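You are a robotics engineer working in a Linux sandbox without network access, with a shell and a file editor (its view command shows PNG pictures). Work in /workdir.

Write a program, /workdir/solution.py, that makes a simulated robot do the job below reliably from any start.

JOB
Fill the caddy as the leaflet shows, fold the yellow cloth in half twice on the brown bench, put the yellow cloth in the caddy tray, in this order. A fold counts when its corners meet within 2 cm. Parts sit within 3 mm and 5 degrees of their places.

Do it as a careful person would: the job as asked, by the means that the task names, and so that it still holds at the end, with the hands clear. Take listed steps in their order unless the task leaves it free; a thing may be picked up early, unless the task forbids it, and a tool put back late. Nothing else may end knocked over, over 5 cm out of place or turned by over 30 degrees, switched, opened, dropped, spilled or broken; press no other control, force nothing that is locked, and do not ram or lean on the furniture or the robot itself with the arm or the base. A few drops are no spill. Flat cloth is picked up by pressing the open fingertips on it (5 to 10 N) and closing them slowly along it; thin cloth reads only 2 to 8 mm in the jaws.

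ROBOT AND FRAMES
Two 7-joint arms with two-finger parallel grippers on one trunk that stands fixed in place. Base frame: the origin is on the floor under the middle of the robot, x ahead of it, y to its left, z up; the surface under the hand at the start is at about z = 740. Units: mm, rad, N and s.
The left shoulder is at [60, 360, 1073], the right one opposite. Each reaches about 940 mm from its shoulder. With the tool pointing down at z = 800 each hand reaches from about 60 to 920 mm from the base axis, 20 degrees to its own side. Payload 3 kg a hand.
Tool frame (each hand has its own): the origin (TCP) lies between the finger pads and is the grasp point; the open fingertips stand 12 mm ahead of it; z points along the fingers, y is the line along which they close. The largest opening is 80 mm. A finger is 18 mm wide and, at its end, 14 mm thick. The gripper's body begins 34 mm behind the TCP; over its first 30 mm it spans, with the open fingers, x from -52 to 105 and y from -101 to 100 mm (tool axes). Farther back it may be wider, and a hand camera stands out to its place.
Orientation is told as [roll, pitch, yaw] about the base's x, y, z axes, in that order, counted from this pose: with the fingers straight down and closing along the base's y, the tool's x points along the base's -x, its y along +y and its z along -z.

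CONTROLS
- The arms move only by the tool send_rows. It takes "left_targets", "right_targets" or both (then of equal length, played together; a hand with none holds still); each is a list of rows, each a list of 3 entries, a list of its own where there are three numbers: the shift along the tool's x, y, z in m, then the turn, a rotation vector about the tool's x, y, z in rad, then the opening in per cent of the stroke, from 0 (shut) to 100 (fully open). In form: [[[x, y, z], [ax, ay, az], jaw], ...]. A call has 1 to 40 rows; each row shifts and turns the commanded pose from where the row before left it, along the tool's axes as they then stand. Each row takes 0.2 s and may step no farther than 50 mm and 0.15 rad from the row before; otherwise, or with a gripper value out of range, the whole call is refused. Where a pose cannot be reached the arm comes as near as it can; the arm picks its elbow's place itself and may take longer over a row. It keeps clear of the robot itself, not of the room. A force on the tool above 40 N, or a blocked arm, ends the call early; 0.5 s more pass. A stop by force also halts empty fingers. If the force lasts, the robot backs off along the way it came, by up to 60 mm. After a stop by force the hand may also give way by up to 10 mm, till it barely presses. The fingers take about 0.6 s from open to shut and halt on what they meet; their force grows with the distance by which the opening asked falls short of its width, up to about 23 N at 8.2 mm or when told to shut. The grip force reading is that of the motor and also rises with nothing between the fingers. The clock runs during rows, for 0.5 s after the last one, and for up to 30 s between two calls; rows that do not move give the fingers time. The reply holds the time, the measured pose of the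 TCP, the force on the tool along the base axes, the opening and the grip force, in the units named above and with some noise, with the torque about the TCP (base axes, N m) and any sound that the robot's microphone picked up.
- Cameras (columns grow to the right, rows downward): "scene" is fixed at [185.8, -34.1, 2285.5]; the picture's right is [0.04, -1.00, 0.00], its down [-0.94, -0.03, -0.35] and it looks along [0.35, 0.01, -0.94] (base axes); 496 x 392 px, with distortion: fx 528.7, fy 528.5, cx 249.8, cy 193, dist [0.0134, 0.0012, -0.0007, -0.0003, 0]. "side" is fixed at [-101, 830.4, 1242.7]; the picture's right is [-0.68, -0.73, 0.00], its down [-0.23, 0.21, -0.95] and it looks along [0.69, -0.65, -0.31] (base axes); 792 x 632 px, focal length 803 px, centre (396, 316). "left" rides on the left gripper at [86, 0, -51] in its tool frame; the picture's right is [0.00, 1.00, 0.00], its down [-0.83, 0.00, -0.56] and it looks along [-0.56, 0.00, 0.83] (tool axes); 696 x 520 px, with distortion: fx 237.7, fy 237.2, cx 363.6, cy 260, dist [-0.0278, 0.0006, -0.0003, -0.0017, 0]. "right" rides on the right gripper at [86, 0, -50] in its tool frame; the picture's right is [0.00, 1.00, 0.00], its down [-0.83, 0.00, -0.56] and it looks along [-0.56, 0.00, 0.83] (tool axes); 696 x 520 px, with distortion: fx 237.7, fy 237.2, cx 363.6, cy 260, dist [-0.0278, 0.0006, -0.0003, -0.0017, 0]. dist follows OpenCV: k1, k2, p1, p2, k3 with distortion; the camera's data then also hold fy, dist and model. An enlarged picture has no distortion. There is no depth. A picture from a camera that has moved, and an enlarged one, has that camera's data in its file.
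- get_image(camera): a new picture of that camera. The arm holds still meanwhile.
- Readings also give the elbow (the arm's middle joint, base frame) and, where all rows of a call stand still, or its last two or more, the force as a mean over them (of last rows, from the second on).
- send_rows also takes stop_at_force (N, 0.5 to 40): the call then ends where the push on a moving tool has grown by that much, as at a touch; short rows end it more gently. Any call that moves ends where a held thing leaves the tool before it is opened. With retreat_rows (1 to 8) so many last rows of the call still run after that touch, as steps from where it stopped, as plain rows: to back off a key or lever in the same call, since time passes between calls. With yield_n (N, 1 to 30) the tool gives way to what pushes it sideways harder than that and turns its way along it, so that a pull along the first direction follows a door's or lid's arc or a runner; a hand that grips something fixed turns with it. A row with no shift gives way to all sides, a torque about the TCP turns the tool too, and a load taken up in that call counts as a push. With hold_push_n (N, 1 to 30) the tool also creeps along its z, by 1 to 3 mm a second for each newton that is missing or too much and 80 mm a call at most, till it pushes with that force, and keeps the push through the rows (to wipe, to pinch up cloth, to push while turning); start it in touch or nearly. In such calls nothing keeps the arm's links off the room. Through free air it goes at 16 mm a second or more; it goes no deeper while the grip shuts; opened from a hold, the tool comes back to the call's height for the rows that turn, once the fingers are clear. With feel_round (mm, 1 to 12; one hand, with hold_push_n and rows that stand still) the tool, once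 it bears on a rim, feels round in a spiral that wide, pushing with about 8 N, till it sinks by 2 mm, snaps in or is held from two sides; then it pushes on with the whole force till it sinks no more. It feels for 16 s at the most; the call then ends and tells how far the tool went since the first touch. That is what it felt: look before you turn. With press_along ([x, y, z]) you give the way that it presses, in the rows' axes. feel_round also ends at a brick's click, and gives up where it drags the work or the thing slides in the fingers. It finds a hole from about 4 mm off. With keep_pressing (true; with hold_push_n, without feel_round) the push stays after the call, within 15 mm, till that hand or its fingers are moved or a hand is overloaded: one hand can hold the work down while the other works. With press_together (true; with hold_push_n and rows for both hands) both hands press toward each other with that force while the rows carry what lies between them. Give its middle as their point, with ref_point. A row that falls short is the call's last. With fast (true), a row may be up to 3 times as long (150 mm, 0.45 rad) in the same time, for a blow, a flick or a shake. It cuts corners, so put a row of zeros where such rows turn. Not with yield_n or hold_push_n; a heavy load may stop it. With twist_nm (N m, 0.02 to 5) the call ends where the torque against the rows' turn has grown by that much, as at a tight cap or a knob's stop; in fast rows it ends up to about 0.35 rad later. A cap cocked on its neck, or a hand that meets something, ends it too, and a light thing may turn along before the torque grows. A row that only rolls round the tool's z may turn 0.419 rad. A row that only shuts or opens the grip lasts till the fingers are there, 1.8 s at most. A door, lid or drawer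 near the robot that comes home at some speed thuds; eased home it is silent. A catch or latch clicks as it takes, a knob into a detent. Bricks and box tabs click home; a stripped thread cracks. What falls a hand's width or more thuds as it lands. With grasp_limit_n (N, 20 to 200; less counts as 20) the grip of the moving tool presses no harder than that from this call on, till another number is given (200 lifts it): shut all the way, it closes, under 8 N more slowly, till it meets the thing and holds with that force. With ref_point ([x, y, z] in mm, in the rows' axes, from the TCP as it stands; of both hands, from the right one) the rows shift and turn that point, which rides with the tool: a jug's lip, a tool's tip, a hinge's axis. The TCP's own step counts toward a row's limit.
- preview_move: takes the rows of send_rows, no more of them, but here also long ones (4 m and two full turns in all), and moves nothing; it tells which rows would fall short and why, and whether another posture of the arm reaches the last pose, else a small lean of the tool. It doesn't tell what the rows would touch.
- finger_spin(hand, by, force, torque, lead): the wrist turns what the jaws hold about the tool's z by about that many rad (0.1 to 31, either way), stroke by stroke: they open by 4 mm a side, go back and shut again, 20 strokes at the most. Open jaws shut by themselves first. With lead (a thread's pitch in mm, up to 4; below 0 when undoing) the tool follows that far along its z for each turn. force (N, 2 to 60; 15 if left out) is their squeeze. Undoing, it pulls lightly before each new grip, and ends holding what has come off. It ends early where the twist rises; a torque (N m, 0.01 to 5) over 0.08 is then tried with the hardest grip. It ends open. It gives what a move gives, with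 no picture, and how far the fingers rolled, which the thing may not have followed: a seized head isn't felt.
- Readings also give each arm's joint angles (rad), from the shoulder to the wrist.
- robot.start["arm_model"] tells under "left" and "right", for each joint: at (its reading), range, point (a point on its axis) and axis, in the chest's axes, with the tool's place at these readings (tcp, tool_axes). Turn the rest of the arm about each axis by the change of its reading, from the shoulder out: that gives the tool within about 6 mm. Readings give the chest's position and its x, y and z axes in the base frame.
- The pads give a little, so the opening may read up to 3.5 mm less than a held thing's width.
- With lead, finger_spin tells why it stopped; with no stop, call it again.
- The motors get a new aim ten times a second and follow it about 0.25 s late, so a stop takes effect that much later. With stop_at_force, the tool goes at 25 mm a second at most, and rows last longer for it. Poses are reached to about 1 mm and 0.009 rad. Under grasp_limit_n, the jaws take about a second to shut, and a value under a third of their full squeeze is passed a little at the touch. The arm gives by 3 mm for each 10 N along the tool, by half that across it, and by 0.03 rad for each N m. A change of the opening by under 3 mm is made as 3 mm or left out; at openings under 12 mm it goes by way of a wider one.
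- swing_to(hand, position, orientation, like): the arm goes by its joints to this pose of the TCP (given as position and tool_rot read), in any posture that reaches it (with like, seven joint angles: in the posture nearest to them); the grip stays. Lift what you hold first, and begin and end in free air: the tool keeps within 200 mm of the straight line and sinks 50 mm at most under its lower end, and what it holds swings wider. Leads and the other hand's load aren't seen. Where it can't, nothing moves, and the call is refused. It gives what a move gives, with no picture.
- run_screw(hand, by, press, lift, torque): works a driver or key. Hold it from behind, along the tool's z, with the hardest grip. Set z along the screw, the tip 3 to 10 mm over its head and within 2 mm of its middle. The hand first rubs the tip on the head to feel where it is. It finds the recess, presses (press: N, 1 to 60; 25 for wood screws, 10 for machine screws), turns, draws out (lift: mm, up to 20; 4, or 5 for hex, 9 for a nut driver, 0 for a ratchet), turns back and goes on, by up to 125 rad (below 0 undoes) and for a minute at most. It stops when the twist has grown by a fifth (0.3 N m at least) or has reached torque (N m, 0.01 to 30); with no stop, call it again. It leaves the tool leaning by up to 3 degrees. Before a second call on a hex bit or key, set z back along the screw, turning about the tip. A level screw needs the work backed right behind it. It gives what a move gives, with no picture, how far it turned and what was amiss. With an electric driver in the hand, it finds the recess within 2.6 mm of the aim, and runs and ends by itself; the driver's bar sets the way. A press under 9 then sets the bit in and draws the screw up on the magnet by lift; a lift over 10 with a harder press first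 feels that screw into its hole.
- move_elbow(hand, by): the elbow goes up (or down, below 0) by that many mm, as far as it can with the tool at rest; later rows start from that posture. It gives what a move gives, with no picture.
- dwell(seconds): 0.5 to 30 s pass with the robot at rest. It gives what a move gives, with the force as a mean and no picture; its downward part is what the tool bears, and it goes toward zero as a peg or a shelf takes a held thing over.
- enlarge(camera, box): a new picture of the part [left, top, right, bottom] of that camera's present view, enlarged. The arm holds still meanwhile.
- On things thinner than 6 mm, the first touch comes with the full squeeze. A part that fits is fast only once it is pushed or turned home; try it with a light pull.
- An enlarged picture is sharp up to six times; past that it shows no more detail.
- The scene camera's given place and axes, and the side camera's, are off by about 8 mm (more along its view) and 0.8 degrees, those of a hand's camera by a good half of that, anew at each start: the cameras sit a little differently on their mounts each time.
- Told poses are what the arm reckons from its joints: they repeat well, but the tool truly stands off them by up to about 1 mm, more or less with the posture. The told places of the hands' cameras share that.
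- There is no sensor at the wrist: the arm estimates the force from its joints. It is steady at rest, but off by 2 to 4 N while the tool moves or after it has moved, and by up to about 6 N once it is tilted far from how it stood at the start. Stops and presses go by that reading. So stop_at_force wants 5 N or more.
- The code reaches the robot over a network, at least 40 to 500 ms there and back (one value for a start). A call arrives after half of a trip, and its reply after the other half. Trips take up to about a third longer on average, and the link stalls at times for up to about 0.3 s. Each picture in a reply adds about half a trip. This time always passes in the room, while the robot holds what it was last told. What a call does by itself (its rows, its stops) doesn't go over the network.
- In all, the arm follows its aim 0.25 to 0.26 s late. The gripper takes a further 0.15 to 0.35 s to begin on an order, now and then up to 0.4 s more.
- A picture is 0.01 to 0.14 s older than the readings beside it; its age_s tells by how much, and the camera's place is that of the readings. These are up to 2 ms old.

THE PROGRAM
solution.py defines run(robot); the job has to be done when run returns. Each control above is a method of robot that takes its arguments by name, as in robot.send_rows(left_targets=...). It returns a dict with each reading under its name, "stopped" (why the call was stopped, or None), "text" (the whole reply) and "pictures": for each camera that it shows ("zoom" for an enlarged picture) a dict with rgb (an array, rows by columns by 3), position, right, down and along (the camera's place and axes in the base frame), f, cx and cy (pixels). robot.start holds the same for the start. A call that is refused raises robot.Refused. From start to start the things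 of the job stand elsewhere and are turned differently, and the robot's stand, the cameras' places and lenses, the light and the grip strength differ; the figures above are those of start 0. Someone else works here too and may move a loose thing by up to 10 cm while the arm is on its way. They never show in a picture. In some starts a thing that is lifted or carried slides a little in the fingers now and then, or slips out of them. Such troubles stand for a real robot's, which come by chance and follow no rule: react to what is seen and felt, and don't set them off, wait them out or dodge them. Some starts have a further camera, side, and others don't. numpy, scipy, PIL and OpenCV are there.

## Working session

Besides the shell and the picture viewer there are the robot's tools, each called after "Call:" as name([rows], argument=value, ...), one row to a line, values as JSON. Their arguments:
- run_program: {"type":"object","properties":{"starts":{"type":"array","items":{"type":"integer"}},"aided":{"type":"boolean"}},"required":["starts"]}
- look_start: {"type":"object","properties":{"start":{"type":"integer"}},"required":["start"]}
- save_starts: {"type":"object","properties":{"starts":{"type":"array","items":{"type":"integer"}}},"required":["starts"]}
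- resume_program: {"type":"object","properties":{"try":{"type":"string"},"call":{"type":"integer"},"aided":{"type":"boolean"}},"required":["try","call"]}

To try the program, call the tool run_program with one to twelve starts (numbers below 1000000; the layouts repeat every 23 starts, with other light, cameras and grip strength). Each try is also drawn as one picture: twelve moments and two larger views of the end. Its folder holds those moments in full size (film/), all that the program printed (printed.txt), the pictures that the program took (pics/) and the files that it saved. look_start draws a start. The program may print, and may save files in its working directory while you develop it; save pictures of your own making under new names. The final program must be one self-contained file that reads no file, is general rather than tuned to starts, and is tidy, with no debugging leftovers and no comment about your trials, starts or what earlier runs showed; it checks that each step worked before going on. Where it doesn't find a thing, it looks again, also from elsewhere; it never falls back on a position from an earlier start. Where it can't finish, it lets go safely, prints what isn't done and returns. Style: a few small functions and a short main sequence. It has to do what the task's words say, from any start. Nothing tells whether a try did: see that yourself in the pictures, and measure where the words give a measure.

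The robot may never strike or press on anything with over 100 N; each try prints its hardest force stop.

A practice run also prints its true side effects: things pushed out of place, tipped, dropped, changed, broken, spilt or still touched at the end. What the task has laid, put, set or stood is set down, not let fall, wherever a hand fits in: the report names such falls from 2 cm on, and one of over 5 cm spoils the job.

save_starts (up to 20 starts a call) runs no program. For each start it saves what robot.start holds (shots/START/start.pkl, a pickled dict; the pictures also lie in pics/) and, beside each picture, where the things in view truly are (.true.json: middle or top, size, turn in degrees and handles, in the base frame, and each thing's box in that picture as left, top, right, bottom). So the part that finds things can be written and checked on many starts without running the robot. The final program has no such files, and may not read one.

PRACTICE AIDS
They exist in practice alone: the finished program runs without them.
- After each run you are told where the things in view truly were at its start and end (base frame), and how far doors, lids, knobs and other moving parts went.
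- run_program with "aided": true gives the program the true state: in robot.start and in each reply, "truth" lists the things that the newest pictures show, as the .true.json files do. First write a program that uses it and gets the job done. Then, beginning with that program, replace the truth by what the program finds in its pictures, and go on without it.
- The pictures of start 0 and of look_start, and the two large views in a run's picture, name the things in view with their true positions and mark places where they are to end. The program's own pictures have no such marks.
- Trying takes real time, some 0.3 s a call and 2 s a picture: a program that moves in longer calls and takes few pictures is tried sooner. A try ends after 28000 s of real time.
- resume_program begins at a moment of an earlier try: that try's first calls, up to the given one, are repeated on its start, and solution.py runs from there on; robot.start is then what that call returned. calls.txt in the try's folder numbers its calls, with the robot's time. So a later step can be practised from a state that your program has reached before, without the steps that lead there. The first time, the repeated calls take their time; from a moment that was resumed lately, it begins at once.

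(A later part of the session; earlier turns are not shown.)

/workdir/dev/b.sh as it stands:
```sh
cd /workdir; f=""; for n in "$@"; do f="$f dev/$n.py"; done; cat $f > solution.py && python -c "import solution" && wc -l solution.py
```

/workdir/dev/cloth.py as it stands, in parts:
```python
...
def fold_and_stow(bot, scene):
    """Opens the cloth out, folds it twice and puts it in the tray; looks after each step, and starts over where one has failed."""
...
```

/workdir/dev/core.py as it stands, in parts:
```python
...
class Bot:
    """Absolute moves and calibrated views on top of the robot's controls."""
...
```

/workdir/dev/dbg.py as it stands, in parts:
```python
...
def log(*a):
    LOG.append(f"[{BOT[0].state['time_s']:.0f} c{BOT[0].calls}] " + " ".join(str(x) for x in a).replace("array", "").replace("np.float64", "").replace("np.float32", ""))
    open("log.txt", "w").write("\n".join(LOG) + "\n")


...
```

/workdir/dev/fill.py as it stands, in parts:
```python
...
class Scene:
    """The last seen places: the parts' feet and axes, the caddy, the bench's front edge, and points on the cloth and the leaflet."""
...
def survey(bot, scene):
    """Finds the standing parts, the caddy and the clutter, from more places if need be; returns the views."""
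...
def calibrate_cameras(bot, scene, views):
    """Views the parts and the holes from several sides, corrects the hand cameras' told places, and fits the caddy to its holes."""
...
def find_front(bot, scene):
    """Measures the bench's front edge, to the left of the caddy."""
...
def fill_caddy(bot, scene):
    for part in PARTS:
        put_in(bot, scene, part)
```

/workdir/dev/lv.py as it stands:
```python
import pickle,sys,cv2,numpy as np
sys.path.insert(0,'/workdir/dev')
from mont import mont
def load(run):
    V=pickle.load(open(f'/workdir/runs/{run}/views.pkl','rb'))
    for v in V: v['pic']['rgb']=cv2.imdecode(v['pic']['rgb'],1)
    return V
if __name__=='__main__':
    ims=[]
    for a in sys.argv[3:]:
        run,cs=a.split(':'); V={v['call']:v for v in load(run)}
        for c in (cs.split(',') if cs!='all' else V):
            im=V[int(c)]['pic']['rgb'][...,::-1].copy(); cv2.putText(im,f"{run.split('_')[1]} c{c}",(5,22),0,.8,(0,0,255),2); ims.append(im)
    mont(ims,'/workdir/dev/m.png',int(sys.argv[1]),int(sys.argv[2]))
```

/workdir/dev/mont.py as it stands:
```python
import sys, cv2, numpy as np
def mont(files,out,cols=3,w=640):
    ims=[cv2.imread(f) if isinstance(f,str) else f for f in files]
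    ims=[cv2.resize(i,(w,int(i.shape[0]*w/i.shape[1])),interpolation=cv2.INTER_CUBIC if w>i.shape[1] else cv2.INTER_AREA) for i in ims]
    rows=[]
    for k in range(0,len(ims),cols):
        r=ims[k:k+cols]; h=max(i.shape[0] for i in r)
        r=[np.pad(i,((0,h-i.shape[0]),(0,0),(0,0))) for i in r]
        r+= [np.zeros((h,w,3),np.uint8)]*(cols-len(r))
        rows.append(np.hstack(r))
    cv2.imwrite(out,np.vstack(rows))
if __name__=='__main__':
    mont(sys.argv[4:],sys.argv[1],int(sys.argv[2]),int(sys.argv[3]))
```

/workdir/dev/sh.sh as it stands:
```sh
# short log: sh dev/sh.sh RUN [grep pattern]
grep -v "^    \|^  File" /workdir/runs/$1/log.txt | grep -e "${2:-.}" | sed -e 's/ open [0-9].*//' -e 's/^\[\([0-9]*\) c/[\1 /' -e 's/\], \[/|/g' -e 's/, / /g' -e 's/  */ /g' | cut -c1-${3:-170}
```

View /workdir/dev/m.png

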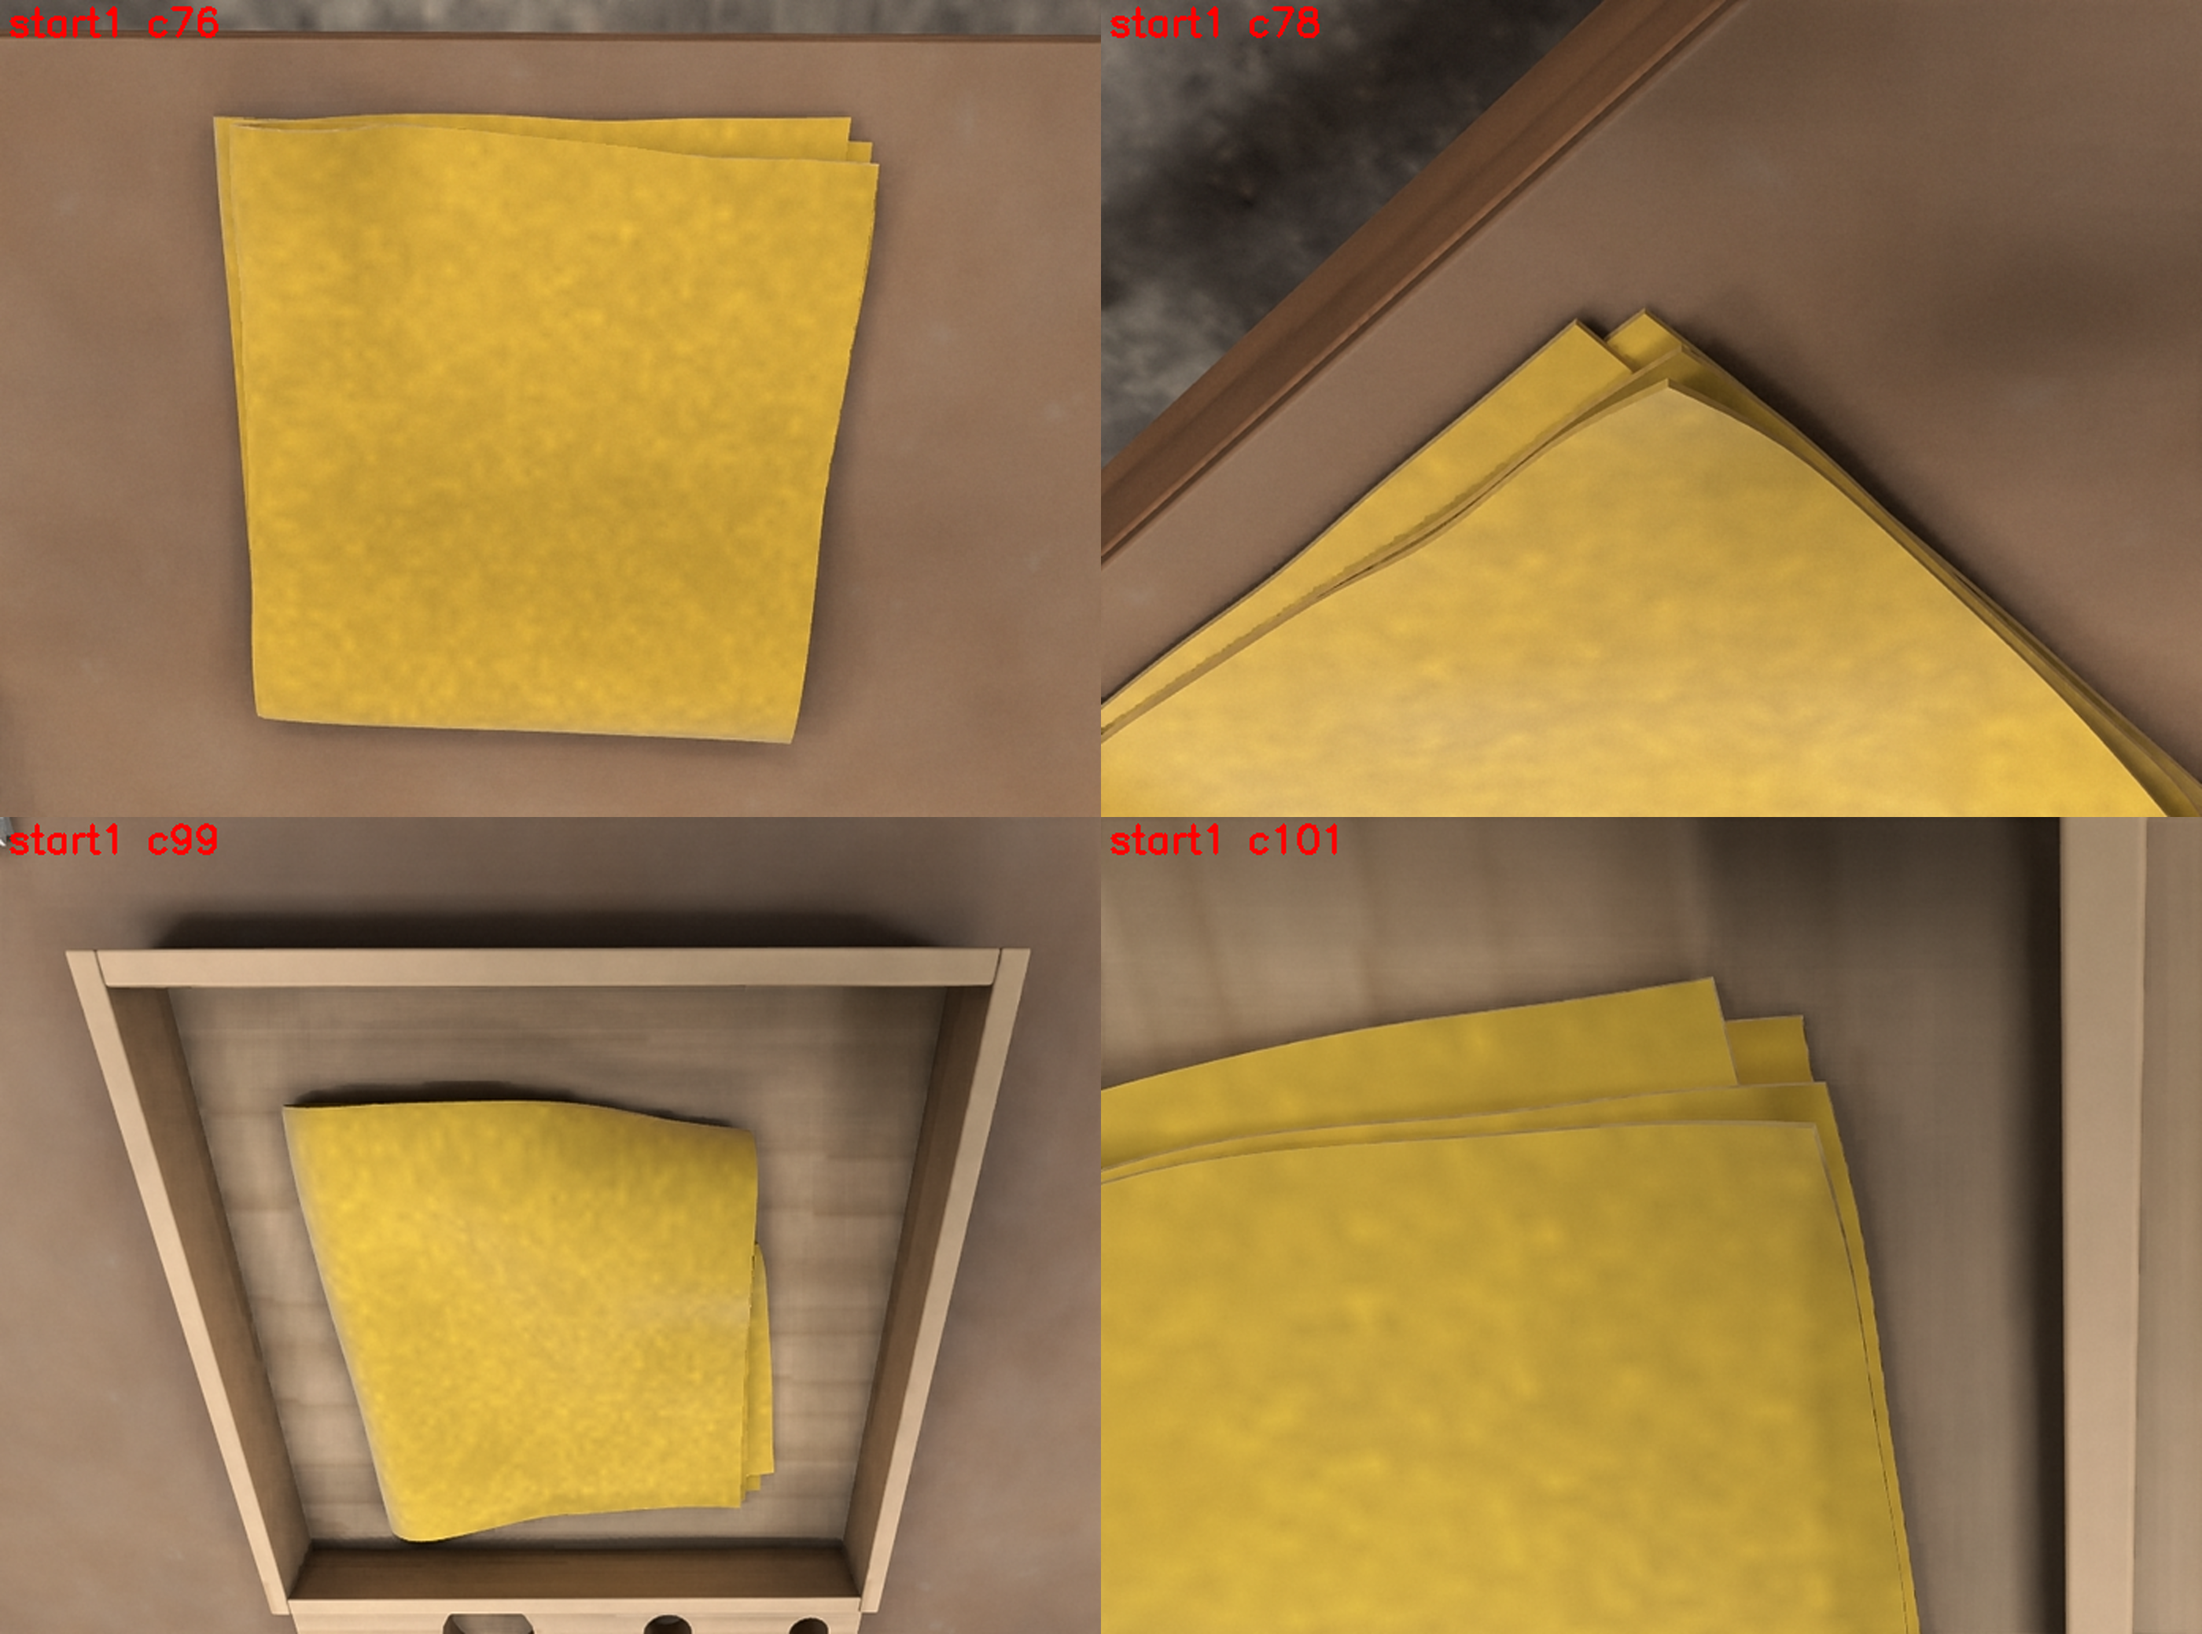

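```bash
cd /workdir; cat > dev/full.py <<'E'


_open_out = open_out
T0 = []


def open_out(*a):
    if time.time() - T0[0] > 2700:
        raise Exception("out of time")
    return _open_out(*a)


def run(robot):
    T0.append(time.time())
    bot, scene = Bot(robot), Scene()
    calibrate_cameras(bot, scene, survey(bot, scene))
    find_front(bot, scene)
    fill_caddy(bot, scene)
    log("FILLED", round(time.time() - T0[0]))
    fold_and_stow(bot, scene)
    log("DONE")
E
sh dev/b.sh core items fill cloth full dbg
```

```text
1985 solution.py
```

Call:
run_program(starts=[69,70,71,72,73,74,75,76,77,78,79,87], aided=true)

```text
start 69: the program ran to its end; ended at 475 s after 303 calls; force stops 0; side effects: none; picture: runs/067_start69/film.png
truly, at the start (base frame, mm): door oil bottle middle [622.0, 206.0, 790.0], turned 21.0 degrees; round wax brush middle [637.0, 292.0, 800.0], turned -100.0 degrees; touch-up pen middle [712.0, 299.0, 796.0], turned -69.0 degrees; small wax tin middle [884.0, 330.0, 761.0], turned 20.0 degrees; filler stick middle [684.0, 346.0, 779.0], turned 173.0 degrees; lock graphite puffer middle [798.0, 405.0, 788.0], turned -1.0 degrees; yellow cloth middle [791.0, 4.0, 765.0], its own corners [[752.0, -11.0, 741.0], [830.0, -107.0, 746.0], [752.0, -44.0, 779.0], [753.0, 143.0, 741.0]], 20% lying open; brown bench top [871.0, 0.0, 740.0], turned -90.0 degrees; caddy tray top [790.0, -320.0, 748.0], turned -90.0 degrees; plywood caddy middle [730.0, -320.0, 762.0], turned -90.0 degrees
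truly, at the end (base frame, mm): door oil bottle middle [654.0, -280.0, 798.0], turned -27.0 degrees; round wax brush middle [637.0, 292.0, 800.0], turned -100.0 degrees; touch-up pen middle [712.0, 299.0, 796.0], turned -69.0 degrees; small wax tin middle [884.0, 330.0, 761.0], turned 20.0 degrees; filler stick middle [684.0, 346.0, 779.0], turned 173.0 degrees; lock graphite puffer middle [798.0, 405.0, 788.0], turned -1.0 degrees; yellow cloth middle [791.0, 4.0, 765.0], its own corners [[752.0, -11.0, 741.0], [830.0, -107.0, 746.0], [752.0, -44.0, 779.0], [753.0, 143.0, 741.0]], 20% lying open; brown bench top [871.0, 0.0, 740.0], turned -90.0 degrees; caddy tray top [790.0, -320.0, 748.0], turned -90.0 degrees
_path>.Trouble: the wax brush could not be put in its place

start 70: the program ran to its end; ended at 1258 s after 592 calls; force stops 0; side effects: none; picture: runs/067_start70/film.png
truly, at the start (base frame, mm): door oil bottle middle [587.0, 335.0, 790.0], turned 36.0 degrees; round wax brush middle [849.0, 415.0, 800.0], turned -83.0 degrees; touch-up pen middle [739.0, 313.0, 796.0], turned -101.0 degrees; small wax tin middle [785.0, 642.0, 761.0], turned 128.0 degrees; filler stick middle [945.0, 463.0, 779.0], turned -108.0 degrees; lock graphite puffer middle [665.0, 331.0, 788.0], turned -121.0 degrees; yellow cloth middle [746.0, 227.0, 760.0], its own corners [[691.0, 232.0, 741.0], [744.0, 120.0, 741.0], [753.0, 212.0, 796.0], [802.0, 356.0, 741.0]], 25% lying open; brown bench top [871.0, 150.0, 740.0], turned -90.0 degrees; caddy tray top [790.0, -170.0, 748.0], turned -90.0 degrees; plywood caddy middle [730.0, -170.0, 762.0], turned -90.0 degrees
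truly, at the end (base frame, mm): door oil bottle middle [652.0, -131.0, 798.0], turned 0.0 degrees; round wax brush middle [655.0, -210.0, 808.0], turned -141.0 degrees; touch-up pen middle [655.0, -274.0, 804.0], turned -90.0 degrees; small wax tin middle [595.0, -85.0, 769.0], turned 66.0 degrees; filler stick middle [591.0, -176.0, 787.0], turned -168.0 degrees; lock graphite puffer middle [592.0, -256.0, 796.0], turned -149.0 degrees; yellow cloth middle [778.0, -166.0, 755.0], its own corners [[712.0, -243.0, 752.0], [712.0, -240.0, 754.0], [716.0, -247.0, 749.0], [722.0, -254.0, 749.0]], 25% lying open; brown bench top [871.0, 150.0, 740.0], turned -90.0 degrees; caddy tray top [790.0, -170.0, 748.0], turned -90.0 degrees; plywood caddy middle [730.0, -170.0, 762.0], turned -90.0 degrees

start 71: the program ran to its end; ended at 1073 s after 485 calls; force stops 0; side effects: none; picture: runs/067_start71/film.png
truly, at the start (base frame, mm): door oil bottle middle [534.0, 279.0, 790.0], turned 48.0 degrees; round wax brush middle [727.0, 312.0, 800.0], turned -78.0 degrees; touch-up pen middle [812.0, 197.0, 796.0], turned -81.0 degrees; small wax tin middle [662.0, 412.0, 761.0], turned -42.0 degrees; filler stick middle [637.0, 186.0, 779.0], turned 105.0 degrees; lock graphite puffer middle [586.0, 180.0, 788.0], turned -64.0 degrees; yellow cloth middle [802.0, -29.0, 761.0], its own corners [[760.0, -23.0, 741.0], [789.0, -143.0, 741.0], [790.0, -53.0, 796.0], [819.0, 107.0, 741.0]], 22% lying open; brown bench top [871.0, -50.0, 740.0], turned -90.0 degrees; caddy tray top [790.0, -370.0, 748.0], turned -90.0 degrees; plywood caddy middle [730.0, -370.0, 762.0], turned -90.0 degrees
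truly, at the end (base frame, mm): door oil bottle middle [654.0, -331.0, 798.0], turned -12.0 degrees; round wax brush middle [655.0, -411.0, 808.0], turned -79.0 degrees; touch-up pen middle [654.0, -473.0, 804.0], turned -52.0 degrees; small wax tin middle [594.0, -286.0, 769.0], turned -98.0 degrees; filler stick middle [592.0, -375.0, 787.0], turned 26.0 degrees; lock graphite puffer middle [591.0, -456.0, 796.0], turned -81.0 degrees; yellow cloth middle [778.0, -374.0, 753.0], its own corners [[709.0, -448.0, 749.0], [716.0, -455.0, 750.0], [709.0, -451.0, 754.0], [704.0, -446.0, 753.0]], 26% lying open; brown bench top [871.0, -50.0, 740.0], turned -90.0 degrees; caddy tray top [790.0, -370.0, 748.0], turned -90.0 degrees; plywood caddy middle [730.0, -370.0, 762.0], turned -90.0 degrees; leaflet middle [1048.0, -176.0, 873.0], turned -92.0 degrees

start 72: the program ran to its end; ended at 361 s after 238 calls; force stops 0; side effects: none; picture: runs/067_start72/film.png
truly, at the start (base frame, mm): door oil bottle middle [695.0, 53.0, 790.0], turned -146.0 degrees; round wax brush middle [807.0, 117.0, 800.0], turned -95.0 degrees; touch-up pen middle [716.0, 190.0, 796.0], turned -69.0 degrees; small wax tin middle [614.0, 143.0, 761.0], turned -130.0 degrees; filler stick middle [587.0, 46.0, 779.0], turned 30.0 degrees; lock graphite puffer middle [621.0, 292.0, 788.0], turned -128.0 degrees; yellow cloth middle [761.0, -119.0, 761.0], its own corners [[713.0, -96.0, 741.0], [705.0, -219.0, 743.0], [727.0, -140.0, 796.0], [818.0, 14.0, 741.0]], 23% lying open; brown bench top [871.0, -150.0, 740.0], turned -90.0 degrees; caddy tray top [790.0, -470.0, 748.0], turned -90.0 degrees; plywood caddy middle [730.0, -470.0, 762.0], turned -90.0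 degrees
truly, at the end (base frame, mm): door oil bottle middle [653.0, -431.0, 798.0], turned 178.0 degrees; round wax brush middle [655.0, -510.0, 808.0], turned -152.0 degrees; touch-up pen middle [655.0, -574.0, 804.0], turned -58.0 degrees; small wax tin middle [595.0, -386.0, 769.0], turned 166.0 degrees; filler stick middle [592.0, -475.0, 787.0], turned 121.0 degrees; lock graphite puffer middle [591.0, -555.0, 796.0], turned -148.0 degrees; yellow cloth middle [761.0, -119.0, 761.0], its own corners [[713.0, -96.0, 741.0], [705.0, -219.0, 743.0], [727.0, -140.0, 796.0], [818.0, 14.0, 741.0]], 23% lying open; brown bench top [871.0, -150.0, 740.0], turned -90.0 degrees; caddy tray top [790.0, -470.0, 748.0], turned -90.0 degrees; plywood caddy middle [730.0, -470.0, 762.0], turned -90.0 degrees
opped}")
<run_path>.Trouble: a hand did not get there: None

start 73: the program ran to its end; ended at 1177 s after 594 calls; force stops 0; side effects: none; picture: runs/067_start73/film.png
truly, at the start (base frame, mm): door oil bottle middle [818.0, 129.0, 790.0], turned -75.0 degrees; round wax brush middle [642.0, 116.0, 800.0], turned -86.0 degrees; touch-up pen middle [749.0, 143.0, 796.0], turned -54.0 degrees; small wax tin middle [611.0, 218.0, 761.0], turned 141.0 degrees; filler stick middle [744.0, 325.0, 779.0], turned -95.0 degrees; lock graphite puffer middle [569.0, 46.0, 788.0], turned -174.0 degrees; yellow cloth middle [791.0, -99.0, 764.0], its own corners [[745.0, -99.0, 741.0], [783.0, -205.0, 741.0], [739.0, -134.0, 790.0], [820.0, 52.0, 758.0]], 21% lying open; brown bench top [871.0, -150.0, 740.0], turned -90.0 degrees; caddy tray top [790.0, -470.0, 748.0], turned -90.0 degrees; plywood caddy middle [730.0, -470.0, 762.0],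 turned -90.0 degrees
truly, at the end (base frame, mm): door oil bottle middle [654.0, -429.0, 798.0], turned -105.0 degrees; round wax brush middle [656.0, -511.0, 808.0], turned 63.0 degrees; touch-up pen middle [656.0, -574.0, 804.0], turned -10.0 degrees; small wax tin middle [595.0, -385.0, 769.0], turned 72.0 degrees; filler stick middle [592.0, -475.0, 787.0], turned -157.0 degrees; lock graphite puffer middle [592.0, -555.0, 796.0], turned -174.0 degrees; yellow cloth middle [781.0, -477.0, 752.0], its own corners [[716.0, -558.0, 750.0], [719.0, -559.0, 749.0], [712.0, -554.0, 753.0], [714.0, -559.0, 752.0]], 27% lying open; brown bench top [871.0, -150.0, 740.0], turned -90.0 degrees; caddy tray top [790.0, -470.0, 748.0], turned -90.0 degrees; plywood caddy middle [730.0, -470.0, 762.0], turned -90.0 degrees

start 74: the program ran to its end; ended at 535 s after 325 calls; force stops 0; side effects: none; picture: runs/067_start74/film.png
truly, at the start (base frame, mm): door oil bottle middle [827.0, 321.0, 790.0], turned 24.0 degrees; round wax brush middle [752.0, 148.0, 800.0], turned -89.0 degrees; touch-up pen middle [706.0, 103.0, 796.0], turned -119.0 degrees; small wax tin middle [887.0, 171.0, 761.0], turned 95.0 degrees; filler stick middle [674.0, -3.0, 779.0], turned 170.0 degrees; lock graphite puffer middle [660.0, 357.0, 788.0], turned -116.0 degrees; yellow cloth middle [824.0, -110.0, 764.0], its own corners [[766.0, -104.0, 743.0], [788.0, -232.0, 741.0], [801.0, -138.0, 808.0], [848.0, 10.0, 741.0]], 21% lying open; brown bench top [871.0, -150.0, 740.0], turned -90.0 degrees; caddy tray top [790.0, -470.0, 748.0], turned -90.0 degrees; plywood caddy middle [730.0, -470.0, 762.0], turned -90.0 degrees
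truly, at the end (base frame, mm): door oil bottle middle [654.0, -431.0, 798.0], turned -44.0 degrees; round wax brush middle [656.0, -511.0, 808.0], turned 139.0 degrees; touch-up pen middle [655.0, -573.0, 804.0], turned -74.0 degrees; small wax tin middle [595.0, -386.0, 769.0], turned 33.0 degrees; filler stick middle [592.0, -476.0, 787.0], turned 160.0 degrees; lock graphite puffer middle [592.0, -555.0, 796.0], turned -144.0 degrees; yellow cloth middle [824.0, -110.0, 764.0], its own corners [[766.0, -104.0, 743.0], [788.0, -232.0, 741.0], [801.0, -138.0, 808.0], [848.0, 10.0, 741.0]], 21% lying open; brown bench top [871.0, -150.0, 740.0], turned -90.0 degrees; caddy tray top [790.0, -470.0, 748.0], turned -90.0 degrees; plywood caddy middle [730.0, -470.0, 762.0], turned -90.0 degrees
opped}")
<run_path>.Trouble: a hand did not get there: None

start 75: the program ran to its end; ended at 301 s after 177 calls; force stops 0; side effects: none; picture: runs/067_start75/film.png
truly, at the start (base frame, mm): door oil bottle middle [808.0, 163.0, 790.0], turned -175.0 degrees; round wax brush middle [721.0, 268.0, 800.0], turned -99.0 degrees; touch-up pen middle [743.0, 44.0, 796.0], turned -94.0 degrees; small wax tin middle [600.0, 220.0, 761.0], turned 156.0 degrees; filler stick middle [685.0, 214.0, 779.0], turned -136.0 degrees; lock graphite puffer middle [667.0, 14.0, 788.0], turned -152.0 degrees; yellow cloth middle [734.0, -77.0, 762.0], its own corners [[687.0, -63.0, 741.0], [690.0, -175.0, 757.0], [680.0, -64.0, 783.0], [820.0, 46.0, 741.0]], 21% lying open; brown bench top [871.0, -150.0, 740.0], turned -90.0 degrees; caddy tray top [790.0, -470.0, 748.0], turned -90.0 degrees; plywood caddy middle [730.0, -470.0, 762.0], turned -90.0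 degrees
truly, at the end (base frame, mm): door oil bottle middle [654.0, -430.0, 798.0], turned 129.0 degrees; round wax brush middle [654.0, -510.0, 808.0], turned 119.0 degrees; touch-up pen middle [655.0, -573.0, 804.0], turned -74.0 degrees; small wax tin middle [595.0, -386.0, 769.0], turned 108.0 degrees; filler stick middle [592.0, -475.0, 787.0], turned 179.0 degrees; lock graphite puffer middle [592.0, -556.0, 796.0], turned -153.0 degrees; yellow cloth middle [734.0, -77.0, 762.0], its own corners [[687.0, -63.0, 741.0], [690.0, -175.0, 757.0], [680.0, -64.0, 783.0], [820.0, 46.0, 741.0]], 21% lying open; brown bench top [871.0, -150.0, 740.0], turned -90.0 degrees; caddy tray top [790.0, -470.0, 748.0], turned -90.0 degrees; plywood caddy middle [730.0, -470.0, 762.0], turned -90.0 degrees
opped}")
<run_path>.Trouble: a hand did not get there: None

start 76: the program ran to its end; ended at 910 s after 440 calls; force stops 0; side effects: none; picture: runs/067_start76/film.png
truly, at the start (base frame, mm): door oil bottle middle [708.0, 239.0, 790.0], turned -61.0 degrees; round wax brush middle [823.0, 245.0, 800.0], turned -53.0 degrees; touch-up pen middle [794.0, 165.0, 796.0], turned -64.0 degrees; small wax tin middle [932.0, 228.0, 761.0], turned 172.0 degrees; filler stick middle [565.0, 262.0, 779.0], turned -127.0 degrees; lock graphite puffer middle [663.0, 86.0, 788.0], turned 143.0 degrees; yellow cloth middle [796.0, -79.0, 766.0], its own corners [[746.0, -61.0, 747.0], [756.0, -187.0, 741.0], [731.0, -101.0, 759.0], [780.0, 44.0, 741.0]], 20% lying open; brown bench top [871.0, -150.0, 740.0], turned -90.0 degrees; caddy tray top [790.0, -470.0, 748.0], turned -90.0 degrees; plywood caddy middle [730.0, -470.0, 762.0], turned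 -90.0 degrees
truly, at the end (base frame, mm): door oil bottle middle [652.0, -430.0, 798.0], turned -111.0 degrees; round wax brush middle [655.0, -510.0, 808.0], turned 159.0 degrees; touch-up pen middle [654.0, -574.0, 804.0], turned -163.0 degrees; small wax tin middle [596.0, -385.0, 769.0], turned 134.0 degrees; filler stick middle [592.0, -475.0, 787.0], turned -180.0 degrees; lock graphite puffer middle [592.0, -556.0, 796.0], turned 136.0 degrees; yellow cloth middle [776.0, -478.0, 756.0], its own corners [[710.0, -556.0, 751.0], [710.0, -555.0, 749.0], [713.0, -553.0, 754.0], [712.0, -556.0, 752.0]], 24% lying open; brown bench top [871.0, -150.0, 740.0], turned -90.0 degrees; caddy tray top [790.0, -470.0, 748.0], turned -90.0 degrees; plywood caddy middle [730.0, -470.0, 762.0], turned -90.0 degrees; leaflet middle [1062.0, -284.0, 873.0], turned -77.0 degrees

start 77: the program ran to its end; ended at 707 s after 338 calls; force stops 0; side effects: none; picture: runs/067_start77/film.png
truly, at the start (base frame, mm): door oil bottle middle [761.0, 97.0, 790.0], turned 38.0 degrees; round wax brush middle [826.0, 154.0, 800.0], turned -94.0 degrees; touch-up pen middle [662.0, 24.0, 796.0], turned -123.0 degrees; small wax tin middle [633.0, 180.0, 761.0], turned 110.0 degrees; filler stick middle [564.0, 327.0, 779.0], turned -40.0 degrees; lock graphite puffer middle [876.0, 300.0, 788.0], turned -27.0 degrees; yellow cloth middle [721.0, -112.0, 763.0], its own corners [[676.0, -98.0, 741.0], [703.0, -229.0, 741.0], [706.0, -130.0, 802.0], [733.0, 37.0, 747.0]], 25% lying open; brown bench top [871.0, -150.0, 740.0], turned -90.0 degrees; caddy tray top [790.0, -470.0, 748.0], turned -90.0 degrees; plywood caddy middle [730.0, -470.0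, 762.0], turned -90.0 degrees
truly, at the end (base frame, mm): door oil bottle middle [653.0, -431.0, 798.0], turned 28.0 degrees; round wax brush middle [655.0, -510.0, 808.0], turned -162.0 degrees; touch-up pen middle [655.0, -573.0, 804.0], turned 155.0 degrees; small wax tin middle [595.0, -385.0, 769.0], turned 44.0 degrees; filler stick middle [592.0, -475.0, 787.0], turned -96.0 degrees; lock graphite puffer middle [591.0, -556.0, 796.0], turned -58.0 degrees; yellow cloth middle [777.0, -469.0, 752.0], its own corners [[705.0, -539.0, 757.0], [707.0, -542.0, 757.0], [709.0, -549.0, 753.0], [706.0, -546.0, 749.0]], 27% lying open; brown bench top [871.0, -150.0, 740.0], turned -90.0 degrees; caddy tray top [790.0, -470.0, 748.0], turned -90.0 degrees; plywood caddy middle [730.0, -470.0, 762.0], turned -90.0 degrees

start 78: the program ran to its end; ended at 276 s after 195 calls; force stops 0; side effects: none; picture: runs/067_start78/film.png
truly, at the start (base frame, mm): door oil bottle middle [800.0, 436.0, 790.0], turned 40.0 degrees; round wax brush middle [848.0, 356.0, 800.0], turned -79.0 degrees; touch-up pen middle [748.0, 219.0, 796.0], turned -56.0 degrees; small wax tin middle [638.0, 415.0, 761.0], turned -4.0 degrees; filler stick middle [636.0, 116.0, 779.0], turned 147.0 degrees; lock graphite puffer middle [625.0, 224.0, 788.0], turned -115.0 degrees; yellow cloth middle [830.0, 56.0, 766.0], its own corners [[778.0, 51.0, 743.0], [857.0, -56.0, 741.0], [784.0, -4.0, 782.0], [820.0, 205.0, 762.0]], 21% lying open; brown bench top [871.0, -50.0, 740.0], turned -90.0 degrees; caddy tray top [790.0, -370.0, 748.0], turned -90.0 degrees; plywood caddy middle [730.0, -370.0, 762.0], turned -90.0 degrees
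truly, at the end (base frame, mm): door oil bottle middle [654.0, -330.0, 798.0], turned 16.0 degrees; round wax brush middle [655.0, -410.0, 808.0], turned 162.0 degrees; touch-up pen middle [656.0, -473.0, 804.0], turned -27.0 degrees; small wax tin middle [594.0, -286.0, 769.0], turned -61.0 degrees; filler stick middle [592.0, -376.0, 787.0], turned 96.0 degrees; lock graphite puffer middle [591.0, -455.0, 796.0], turned -131.0 degrees; yellow cloth middle [830.0, 56.0, 766.0], its own corners [[778.0, 51.0, 743.0], [857.0, -56.0, 741.0], [784.0, -4.0, 782.0], [820.0, 205.0, 762.0]], 21% lying open; brown bench top [871.0, -50.0, 740.0], turned -90.0 degrees; caddy tray top [790.0, -370.0, 748.0], turned -90.0 degrees; plywood caddy middle [730.0, -370.0, 762.0], turned -90.0 degrees
opped}")
<run_path>.Trouble: a hand did not get there: None

start 79: the program ran to its end; ended at 1145 s after 481 calls; force stops 0; side effects: none; picture: runs/067_start79/film.png
truly, at the start (base frame, mm): door oil bottle middle [860.0, 296.0, 790.0], turned -79.0 degrees; round wax brush middle [828.0, 482.0, 800.0], turned -83.0 degrees; touch-up pen middle [699.0, 321.0, 796.0], turned -125.0 degrees; small wax tin middle [603.0, 159.0, 761.0], turned 138.0 degrees; filler stick middle [566.0, 338.0, 779.0], turned 38.0 degrees; lock graphite puffer middle [587.0, 279.0, 788.0], turned -166.0 degrees; yellow cloth middle [806.0, 116.0, 770.0], its own corners [[770.0, 97.0, 741.0], [803.0, 0.0, 741.0], [756.0, 78.0, 783.0], [797.0, 247.0, 741.0]], 19% lying open; brown bench top [871.0, 50.0, 740.0], turned -90.0 degrees; caddy tray top [790.0, -270.0, 748.0], turned -90.0 degrees; plywood caddy middle [730.0, -270.0, 762.0], turned -90.0 degrees
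truly, at the end (base frame, mm): door oil bottle middle [653.0, -230.0, 798.0], turned -139.0 degrees; round wax brush middle [655.0, -309.0, 808.0], turned -98.0 degrees; touch-up pen middle [654.0, -374.0, 804.0], turned -107.0 degrees; small wax tin middle [595.0, -186.0, 769.0], turned 134.0 degrees; filler stick middle [593.0, -276.0, 787.0], turned 81.0 degrees; lock graphite puffer middle [592.0, -356.0, 796.0], turned 164.0 degrees; yellow cloth middle [783.0, -277.0, 755.0], its own corners [[713.0, -349.0, 749.0], [715.0, -352.0, 752.0], [719.0, -356.0, 751.0], [726.0, -363.0, 750.0]], 26% lying open; brown bench top [871.0, 50.0, 740.0], turned -90.0 degrees; caddy tray top [790.0, -270.0, 748.0], turned -90.0 degrees; plywood caddy middle [730.0, -270.0, 762.0], turned -90.0 degrees; leaflet middle [1086.0, -115.0, 873.0], turned -96.0 degrees

start 87: the program ran to its end; ended at 1462 s after 657 calls; force stops 0; side effects: none; picture: runs/067_start87/film.png
truly, at the start (base frame, mm): door oil bottle middle [765.0, 155.0, 790.0], turned -111.0 degrees; round wax brush middle [778.0, 39.0, 800.0], turned -121.0 degrees; touch-up pen middle [684.0, -129.0, 796.0], turned -83.0 degrees; small wax tin middle [774.0, -84.0, 761.0], turned -4.0 degrees; filler stick middle [615.0, -69.0, 779.0], turned 54.0 degrees; lock graphite puffer middle [854.0, 17.0, 788.0], turned 108.0 degrees; yellow cloth middle [747.0, -298.0, 766.0], its own corners [[696.0, -299.0, 743.0], [745.0, -418.0, 741.0], [705.0, -345.0, 800.0], [769.0, -152.0, 741.0]], 20% lying open; brown bench top [871.0, -350.0, 740.0], turned -90.0 degrees; caddy tray top [790.0, -670.0, 748.0], turned -90.0 degrees; plywood caddy middle [730.0, -670.0, 762.0], turned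 -90.0 degrees
truly, at the end (base frame, mm): door oil bottle middle [654.0, -630.0, 798.0], turned 166.0 degrees; round wax brush middle [655.0, -710.0, 808.0], turned 157.0 degrees; touch-up pen middle [656.0, -773.0, 804.0], turned -154.0 degrees; small wax tin middle [596.0, -585.0, 769.0], turned -67.0 degrees; filler stick middle [592.0, -676.0, 787.0], turned 25.0 degrees; lock graphite puffer middle [591.0, -756.0, 796.0], turned 88.0 degrees; yellow cloth middle [638.0, -10.0, 738.0], its own corners [[778.0, -185.0, 741.0], [806.0, 129.0, 741.0], [500.0, 160.0, 730.0], [519.0, -143.0, 697.0]], 93% lying open; brown bench top [871.0, -350.0, 740.0], turned -90.0 degrees; caddy tray top [790.0, -670.0, 748.0], turned -90.0 degrees
is not folded")
<run_path>.Trouble: the cloth is not folded
```

```bash
cd /workdir; ls runs | tail -13 | tr '\n' ' '; echo; for s in 72 74 75 78; do echo == $s; grep -n "SHORT\|UNW\|FILLED\|line .* in " runs/067_start$s/log.txt | tail -9 | cut -c1-330; done
```

```text
066_start1 067_start69 067_start70 067_start71 067_start72 067_start73 067_start74 067_start75 067_start76 067_start77 067_start78 067_start79 067_start87 
== 72
93:[260 c163] UNWOUND left [-0.42 -0.28  0.01  2.41 -0.    1.02 -0.41]
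133:[356 c216] FILLED 421
134:[361 c219] SHORT {'right': (([ 461.9, -538.6,  995.4]), ([ 470., -540., 1060.]))} ['(row 2: joint 5, 6 at its end (1 is at the shoulder); short by 4.0 mm and 0.017 rad)']
136:  File "solution.py", line 1980, in run
139:  File "solution.py", line 1903, in run
142:  File "solution.py", line 1857, in fold_and_stow
145:  File "solution.py", line 1395, in see_cloth
148:  File "solution.py", line 1490, in withdraw
151:  File "solution.py", line 1474, in follow
== 74
153:[407 c225] SHORT [649.7 -79.9 840.5] [ 590.57 -474.12  864.5 ] []
197:[529 c292] FILLED 563
198:[535 c295] SHORT {'right': (([ 462.9, -538.5,  995.1]), ([ 470., -540., 1060.]))} ['(row 2: joint 5, 6 at its end (1 is at the shoulder); short by 3.0 mm and 0.017 rad)']
200:  File "solution.py", line 1980, in run
203:  File "solution.py", line 1903, in run
206:  File "solution.py", line 1857, in fold_and_stow
209:  File "solution.py", line 1395, in see_cloth
212:  File "solution.py", line 1490, in withdraw
215:  File "solution.py", line 1474, in follow
== 75
106:[295 c158] FILLED 331
107:[301 c161] SHORT {'right': (([ 461.3, -538.1,  996.1]), ([ 470., -540., 1060.]))} ['(row 2: joint 5, 6 at its end (1 is at the shoulder); short by 3.0 mm and 0.035 rad)']
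109:  File "solution.py", line 1980, in run
112:  File "solution.py", line 1903, in run
115:  File "solution.py", line 1857, in fold_and_stow
118:  File "solution.py", line 1395, in see_cloth
121:  File "solution.py", line 1490, in withdraw
124:  File "solution.py", line 1474, in follow
== 78
118:[271 c174] FILLED 319
119:[276 c177] SHORT {'right': (([ 482.8, -531. ,  994.7]), ([ 470., -540., 1060.]))} ['(row 2: joint 5, 6 at its end (1 is at the shoulder); short by 4.0 mm and 0.035 rad)']
121:  File "solution.py", line 1980, in run
124:  File "solution.py", line 1903, in run
127:  File "solution.py", line 1857, in fold_and_stow
130:  File "solution.py", line 1395, in see_cloth
133:  File "solution.py", line 1490, in withdraw
136:  File "solution.py", line 1474, in follow
```

```bash
cd /workdir; sh dev/sh.sh 067_start69 "PLAN\|TROUBLE\|SHORT\|UNW\|unreach\|spot\|located\|stock\|SCAN\|MOVED" 190 | head -50
```

```text
[27 17] PLAN oil bottle 17.8 right 94 [([45. 15.]) ([ 8. 15.])] [ 652.74 -281.02 748. ]
[36 19] spot oil bottle [622.79 206.22 740. ] 0.6
[38 21] located [621.68 205.11 741.09] 0.98 TRUE [622.0 206.0 790.0] tilt 0 z [740.0 840.0]
[41 23] located [621.57 205.13 741.27] 0.95 TRUE [622.0 206.0 790.0] tilt 0 z [740.0 840.0]
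[48 26] SHORT [636.3 158.7 879.3] [ 652.92 -280.39 903.33] []
[48 26] TROUBLE the right hand did not get there: stopped in row 5 (right hand): the held thing left the tool; the commanded pose is now the measured one 79.9 0.0 TRUE [624.0 201.0 790.0] ti
[51 29] TROUBLE TRUE [624.0 201.0 790.0] tilt 0 z [740.0 840.0]
[67 41] stock oil bottle 0
[67 41] SCAN oil bottle 0.38 [624.8 201.8 790. ] [0. 0.] TRUE [624.0 201.0 790.0] tilt 0 z [740.0 840.0]
[67 41] stock wax brush 0.33
[67 41] stock touch-up pen 0.33
[67 41] stock wax tin 0.37
[67 41] stock filler stick 0.5
[67 41] stock graphite puffer 0.47
[67 41] PLAN oil bottle 17.9 right 94 [([55. 8.]) ([8. 8.])] [ 652.74 -281.02 748. ]
[78 43] spot oil bottle [624.81 201.8 740. ] 0.6
[80 45] located [623.88 200.39 740.88] 0.96 TRUE [624.0 201.0 790.0] tilt 0 z [740.0 840.0]
[83 47] located [623.71 200.39 740.86] 0.98 TRUE [624.0 201.0 790.0] tilt 0 z [740.0 840.0]
[105 59] PLAN wax brush 11.6 right 93 [([49. 28.]) ([40. 28.])] [ 654.74 -360.86 748. ]
[110 61] spot wax brush [641.29 296.59 740. ] 0.17
[110 61] TROUBLE the wax brush has been moved 79.9 46.2 TRUE [637.0 292.0 800.0] tilt 0 z [740.0 861.0]
[114 64] TROUBLE TRUE [637.0 292.0 800.0] tilt 0 z [740.0 861.0]
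[130 76] stock wax brush 0.33
[130 76] stock touch-up pen 0.32
[130 76] stock wax tin 0.39
[130 76] stock filler stick 0.5
[130 76] stock graphite puffer 0.46
[130 76] PLAN wax brush 11.4 right 93 [([49. 28.]) ([40. 28.])] [ 654.74 -360.86 748. ]
[138 78] spot wax brush [641.22 296.81 740. ] 0.18
[138 78] TROUBLE the wax brush has been moved 79.9 45.9 TRUE [637.0 292.0 800.0] tilt 0 z [740.0 861.0]
[142 81] TROUBLE TRUE [637.0 292.0 800.0] tilt 0 z [740.0 861.0]
[158 93] stock wax brush 0.33
[158 93] stock touch-up pen 0.34
[158 93] stock wax tin 0.38
[158 93] stock filler stick 0.49
[158 93] stock graphite puffer 0.47
[158 93] PLAN wax brush 11.4 right 93 [([49. 28.]) ([40. 28.])] [ 654.74 -360.86 748. ]
[165 95] spot wax brush [641.21 296.71 740. ] 0.18
[165 95] TROUBLE the wax brush has been moved 79.9 45.9 TRUE [637.0 292.0 800.0] tilt 0 z [740.0 861.0]
[169 98] TROUBLE TRUE [637.0 292.0 800.0] tilt 0 z [740.0 861.0]
[185 110] stock wax brush 0.32
[185 110] stock touch-up pen 0.32
[185 110] stock wax tin 0.37
[185 110] stock filler stick 0.49
[185 110] stock graphite puffer 0.47
[185 110] PLAN wax brush 11.7 right 93 [([49. 28.]) ([40. 28.])] [ 654.74 -360.86 748. ]
[193 112] spot wax brush [641.36 296.69 740. ] 0.18
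[193 112] TROUBLE the wax brush has been moved 79.9 45.9 TRUE [637.0 292.0 800.0] tilt 0 z [740.0 861.0]
[197 115] TROUBLE TRUE [637.0 292.0 800.0] tilt 0 z [740.0 861.0]
[213 127] stock wax brush 0.32
```

```bash
cd /workdir; python dev/lv.py 2 1000 067_start69:61,43; for s in 72 74 75 78; do sh dev/sh.sh 067_start$s "PLAN\|UNW\|unreach" 190 | tail -3; done; tail -4 runs/067_start75/calls.txt | cut -c1-300; cat dev/kin.py
```

```text
[260 163] PLAN filler stick 32.5 left 71 [([-218. -34.]) ([-90. 55.])] [654.73 40. 740. ]
[291 179] PLAN filler stick 10.9 right 55 [([34. 22.]) ([-2. 22.])] [ 591.24 -473.84 748. ]
[323 197] PLAN graphite puffer 5.2 right 56 [([49. 41.]) ([30. 41.])] [ 591.14 -554.33 748. ]
[425 240] PLAN filler stick 10.6 right 55 [([29. 22.]) ([-2. 22.])] [ 590.57 -474.4 748. ]
[461 258] PLAN graphite puffer 10.1 left 58 [([-0. 37.]) ([-25. 37.])] [655.17 80. 740. ]
[490 274] PLAN graphite puffer 5.6 right 56 [([36. 41.]) ([30. 41.])] [ 590.5 -554.31 748. ]
[190 103] PLAN wax tin 12.5 right 28 [([27. 22.]) ([-23. 22.])] [ 594.37 -385.58 748. ]
[223 121] PLAN filler stick 10.4 right 55 [([43. 22.]) ([-2. 22.])] [ 590.92 -475.18 748. ]
[261 140] PLAN graphite puffer 5.2 right 56 [([32. 41.]) ([30. 41.])] [ 591.2 -555.35 748. ]
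[180 119] PLAN wax tin 14.9 left 28 [([ 6. 22.]) ([-50. 22.])] [ 596.36 -284.88 748. ]
[210 138] PLAN filler stick 11.4 right 55 [([50. 22.]) ([-2. 22.])] [ 590.82 -375.09 748. ]
[242 156] PLAN graphite puffer 6.4 right 56 [([46. 41.]) ([30. 41.])] [ 592.1 -453.2 748. ]
174 295.3 s get_image
175 297.8 s send_rows
176 299.3 s send_rows
177 300.7 s send_rows
import pickle,sys; sys.path.insert(0,'/workdir')
import numpy as np
from solution import *
S=pickle.load(open('/workdir/shots/1/start.pkl','rb')); M=S['arm_model']; chest=np.array(S['chest position'],float)
def fk(h,q):
    m=M[h]; R=np.eye(3); t=np.zeros(3); pts=[]
    for k in range(7):
        a=np.array(m['axis'][k],float); p=np.array(m['point'][k],float)
        pts.append(R@p+t+chest)
        r=turn(a/np.linalg.norm(a)*(q[k]-m['at'][k])); t=t+R@(p-r@p); R=R@r
    return R@np.array(m['tcp'])+t+chest, R@np.array(m['tool_axes']).T, pts
def ik(h,pos,axes,n=60,seed=0):
    lo,hi=np.array(M[h]['range']).T; rng=np.random.default_rng(seed); out=[]
    for _ in range(n):
        def f(q):
            p,R,_=fk(h,q); return np.r_[(p-pos)/100,Rotation.from_matrix(axes.T@R).as_rotvec()*3]
        r=least_squares(f,rng.uniform(lo,hi),bounds=(lo,hi),max_nfev=60)
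        if r.cost<1e-5: out.append((min((r.x-lo).min(),(hi-r.x).min()),r.x,fk(h,r.x)[2][3]))
    return sorted(out,key=lambda o:-o[0])
if __name__=='__main__':
    np.set_printoptions(precision=2,suppress=True,linewidth=200)
    print(M['left']['range']); print(fk('left',S['left_joint angles'])[:2],S['left_position'])
    for h,y in (('left',242),('right',138),('left',60),('right',-45)):
        for lean in (0.7,1.05):
            a=cloth_axes(h,0,0.15,lean)
            for m,q,e in ik(h,vec(490,y,740)-12*a[:,2],a,24)[:4]: print(h,y,lean,round(m,2),q,e.round())
```

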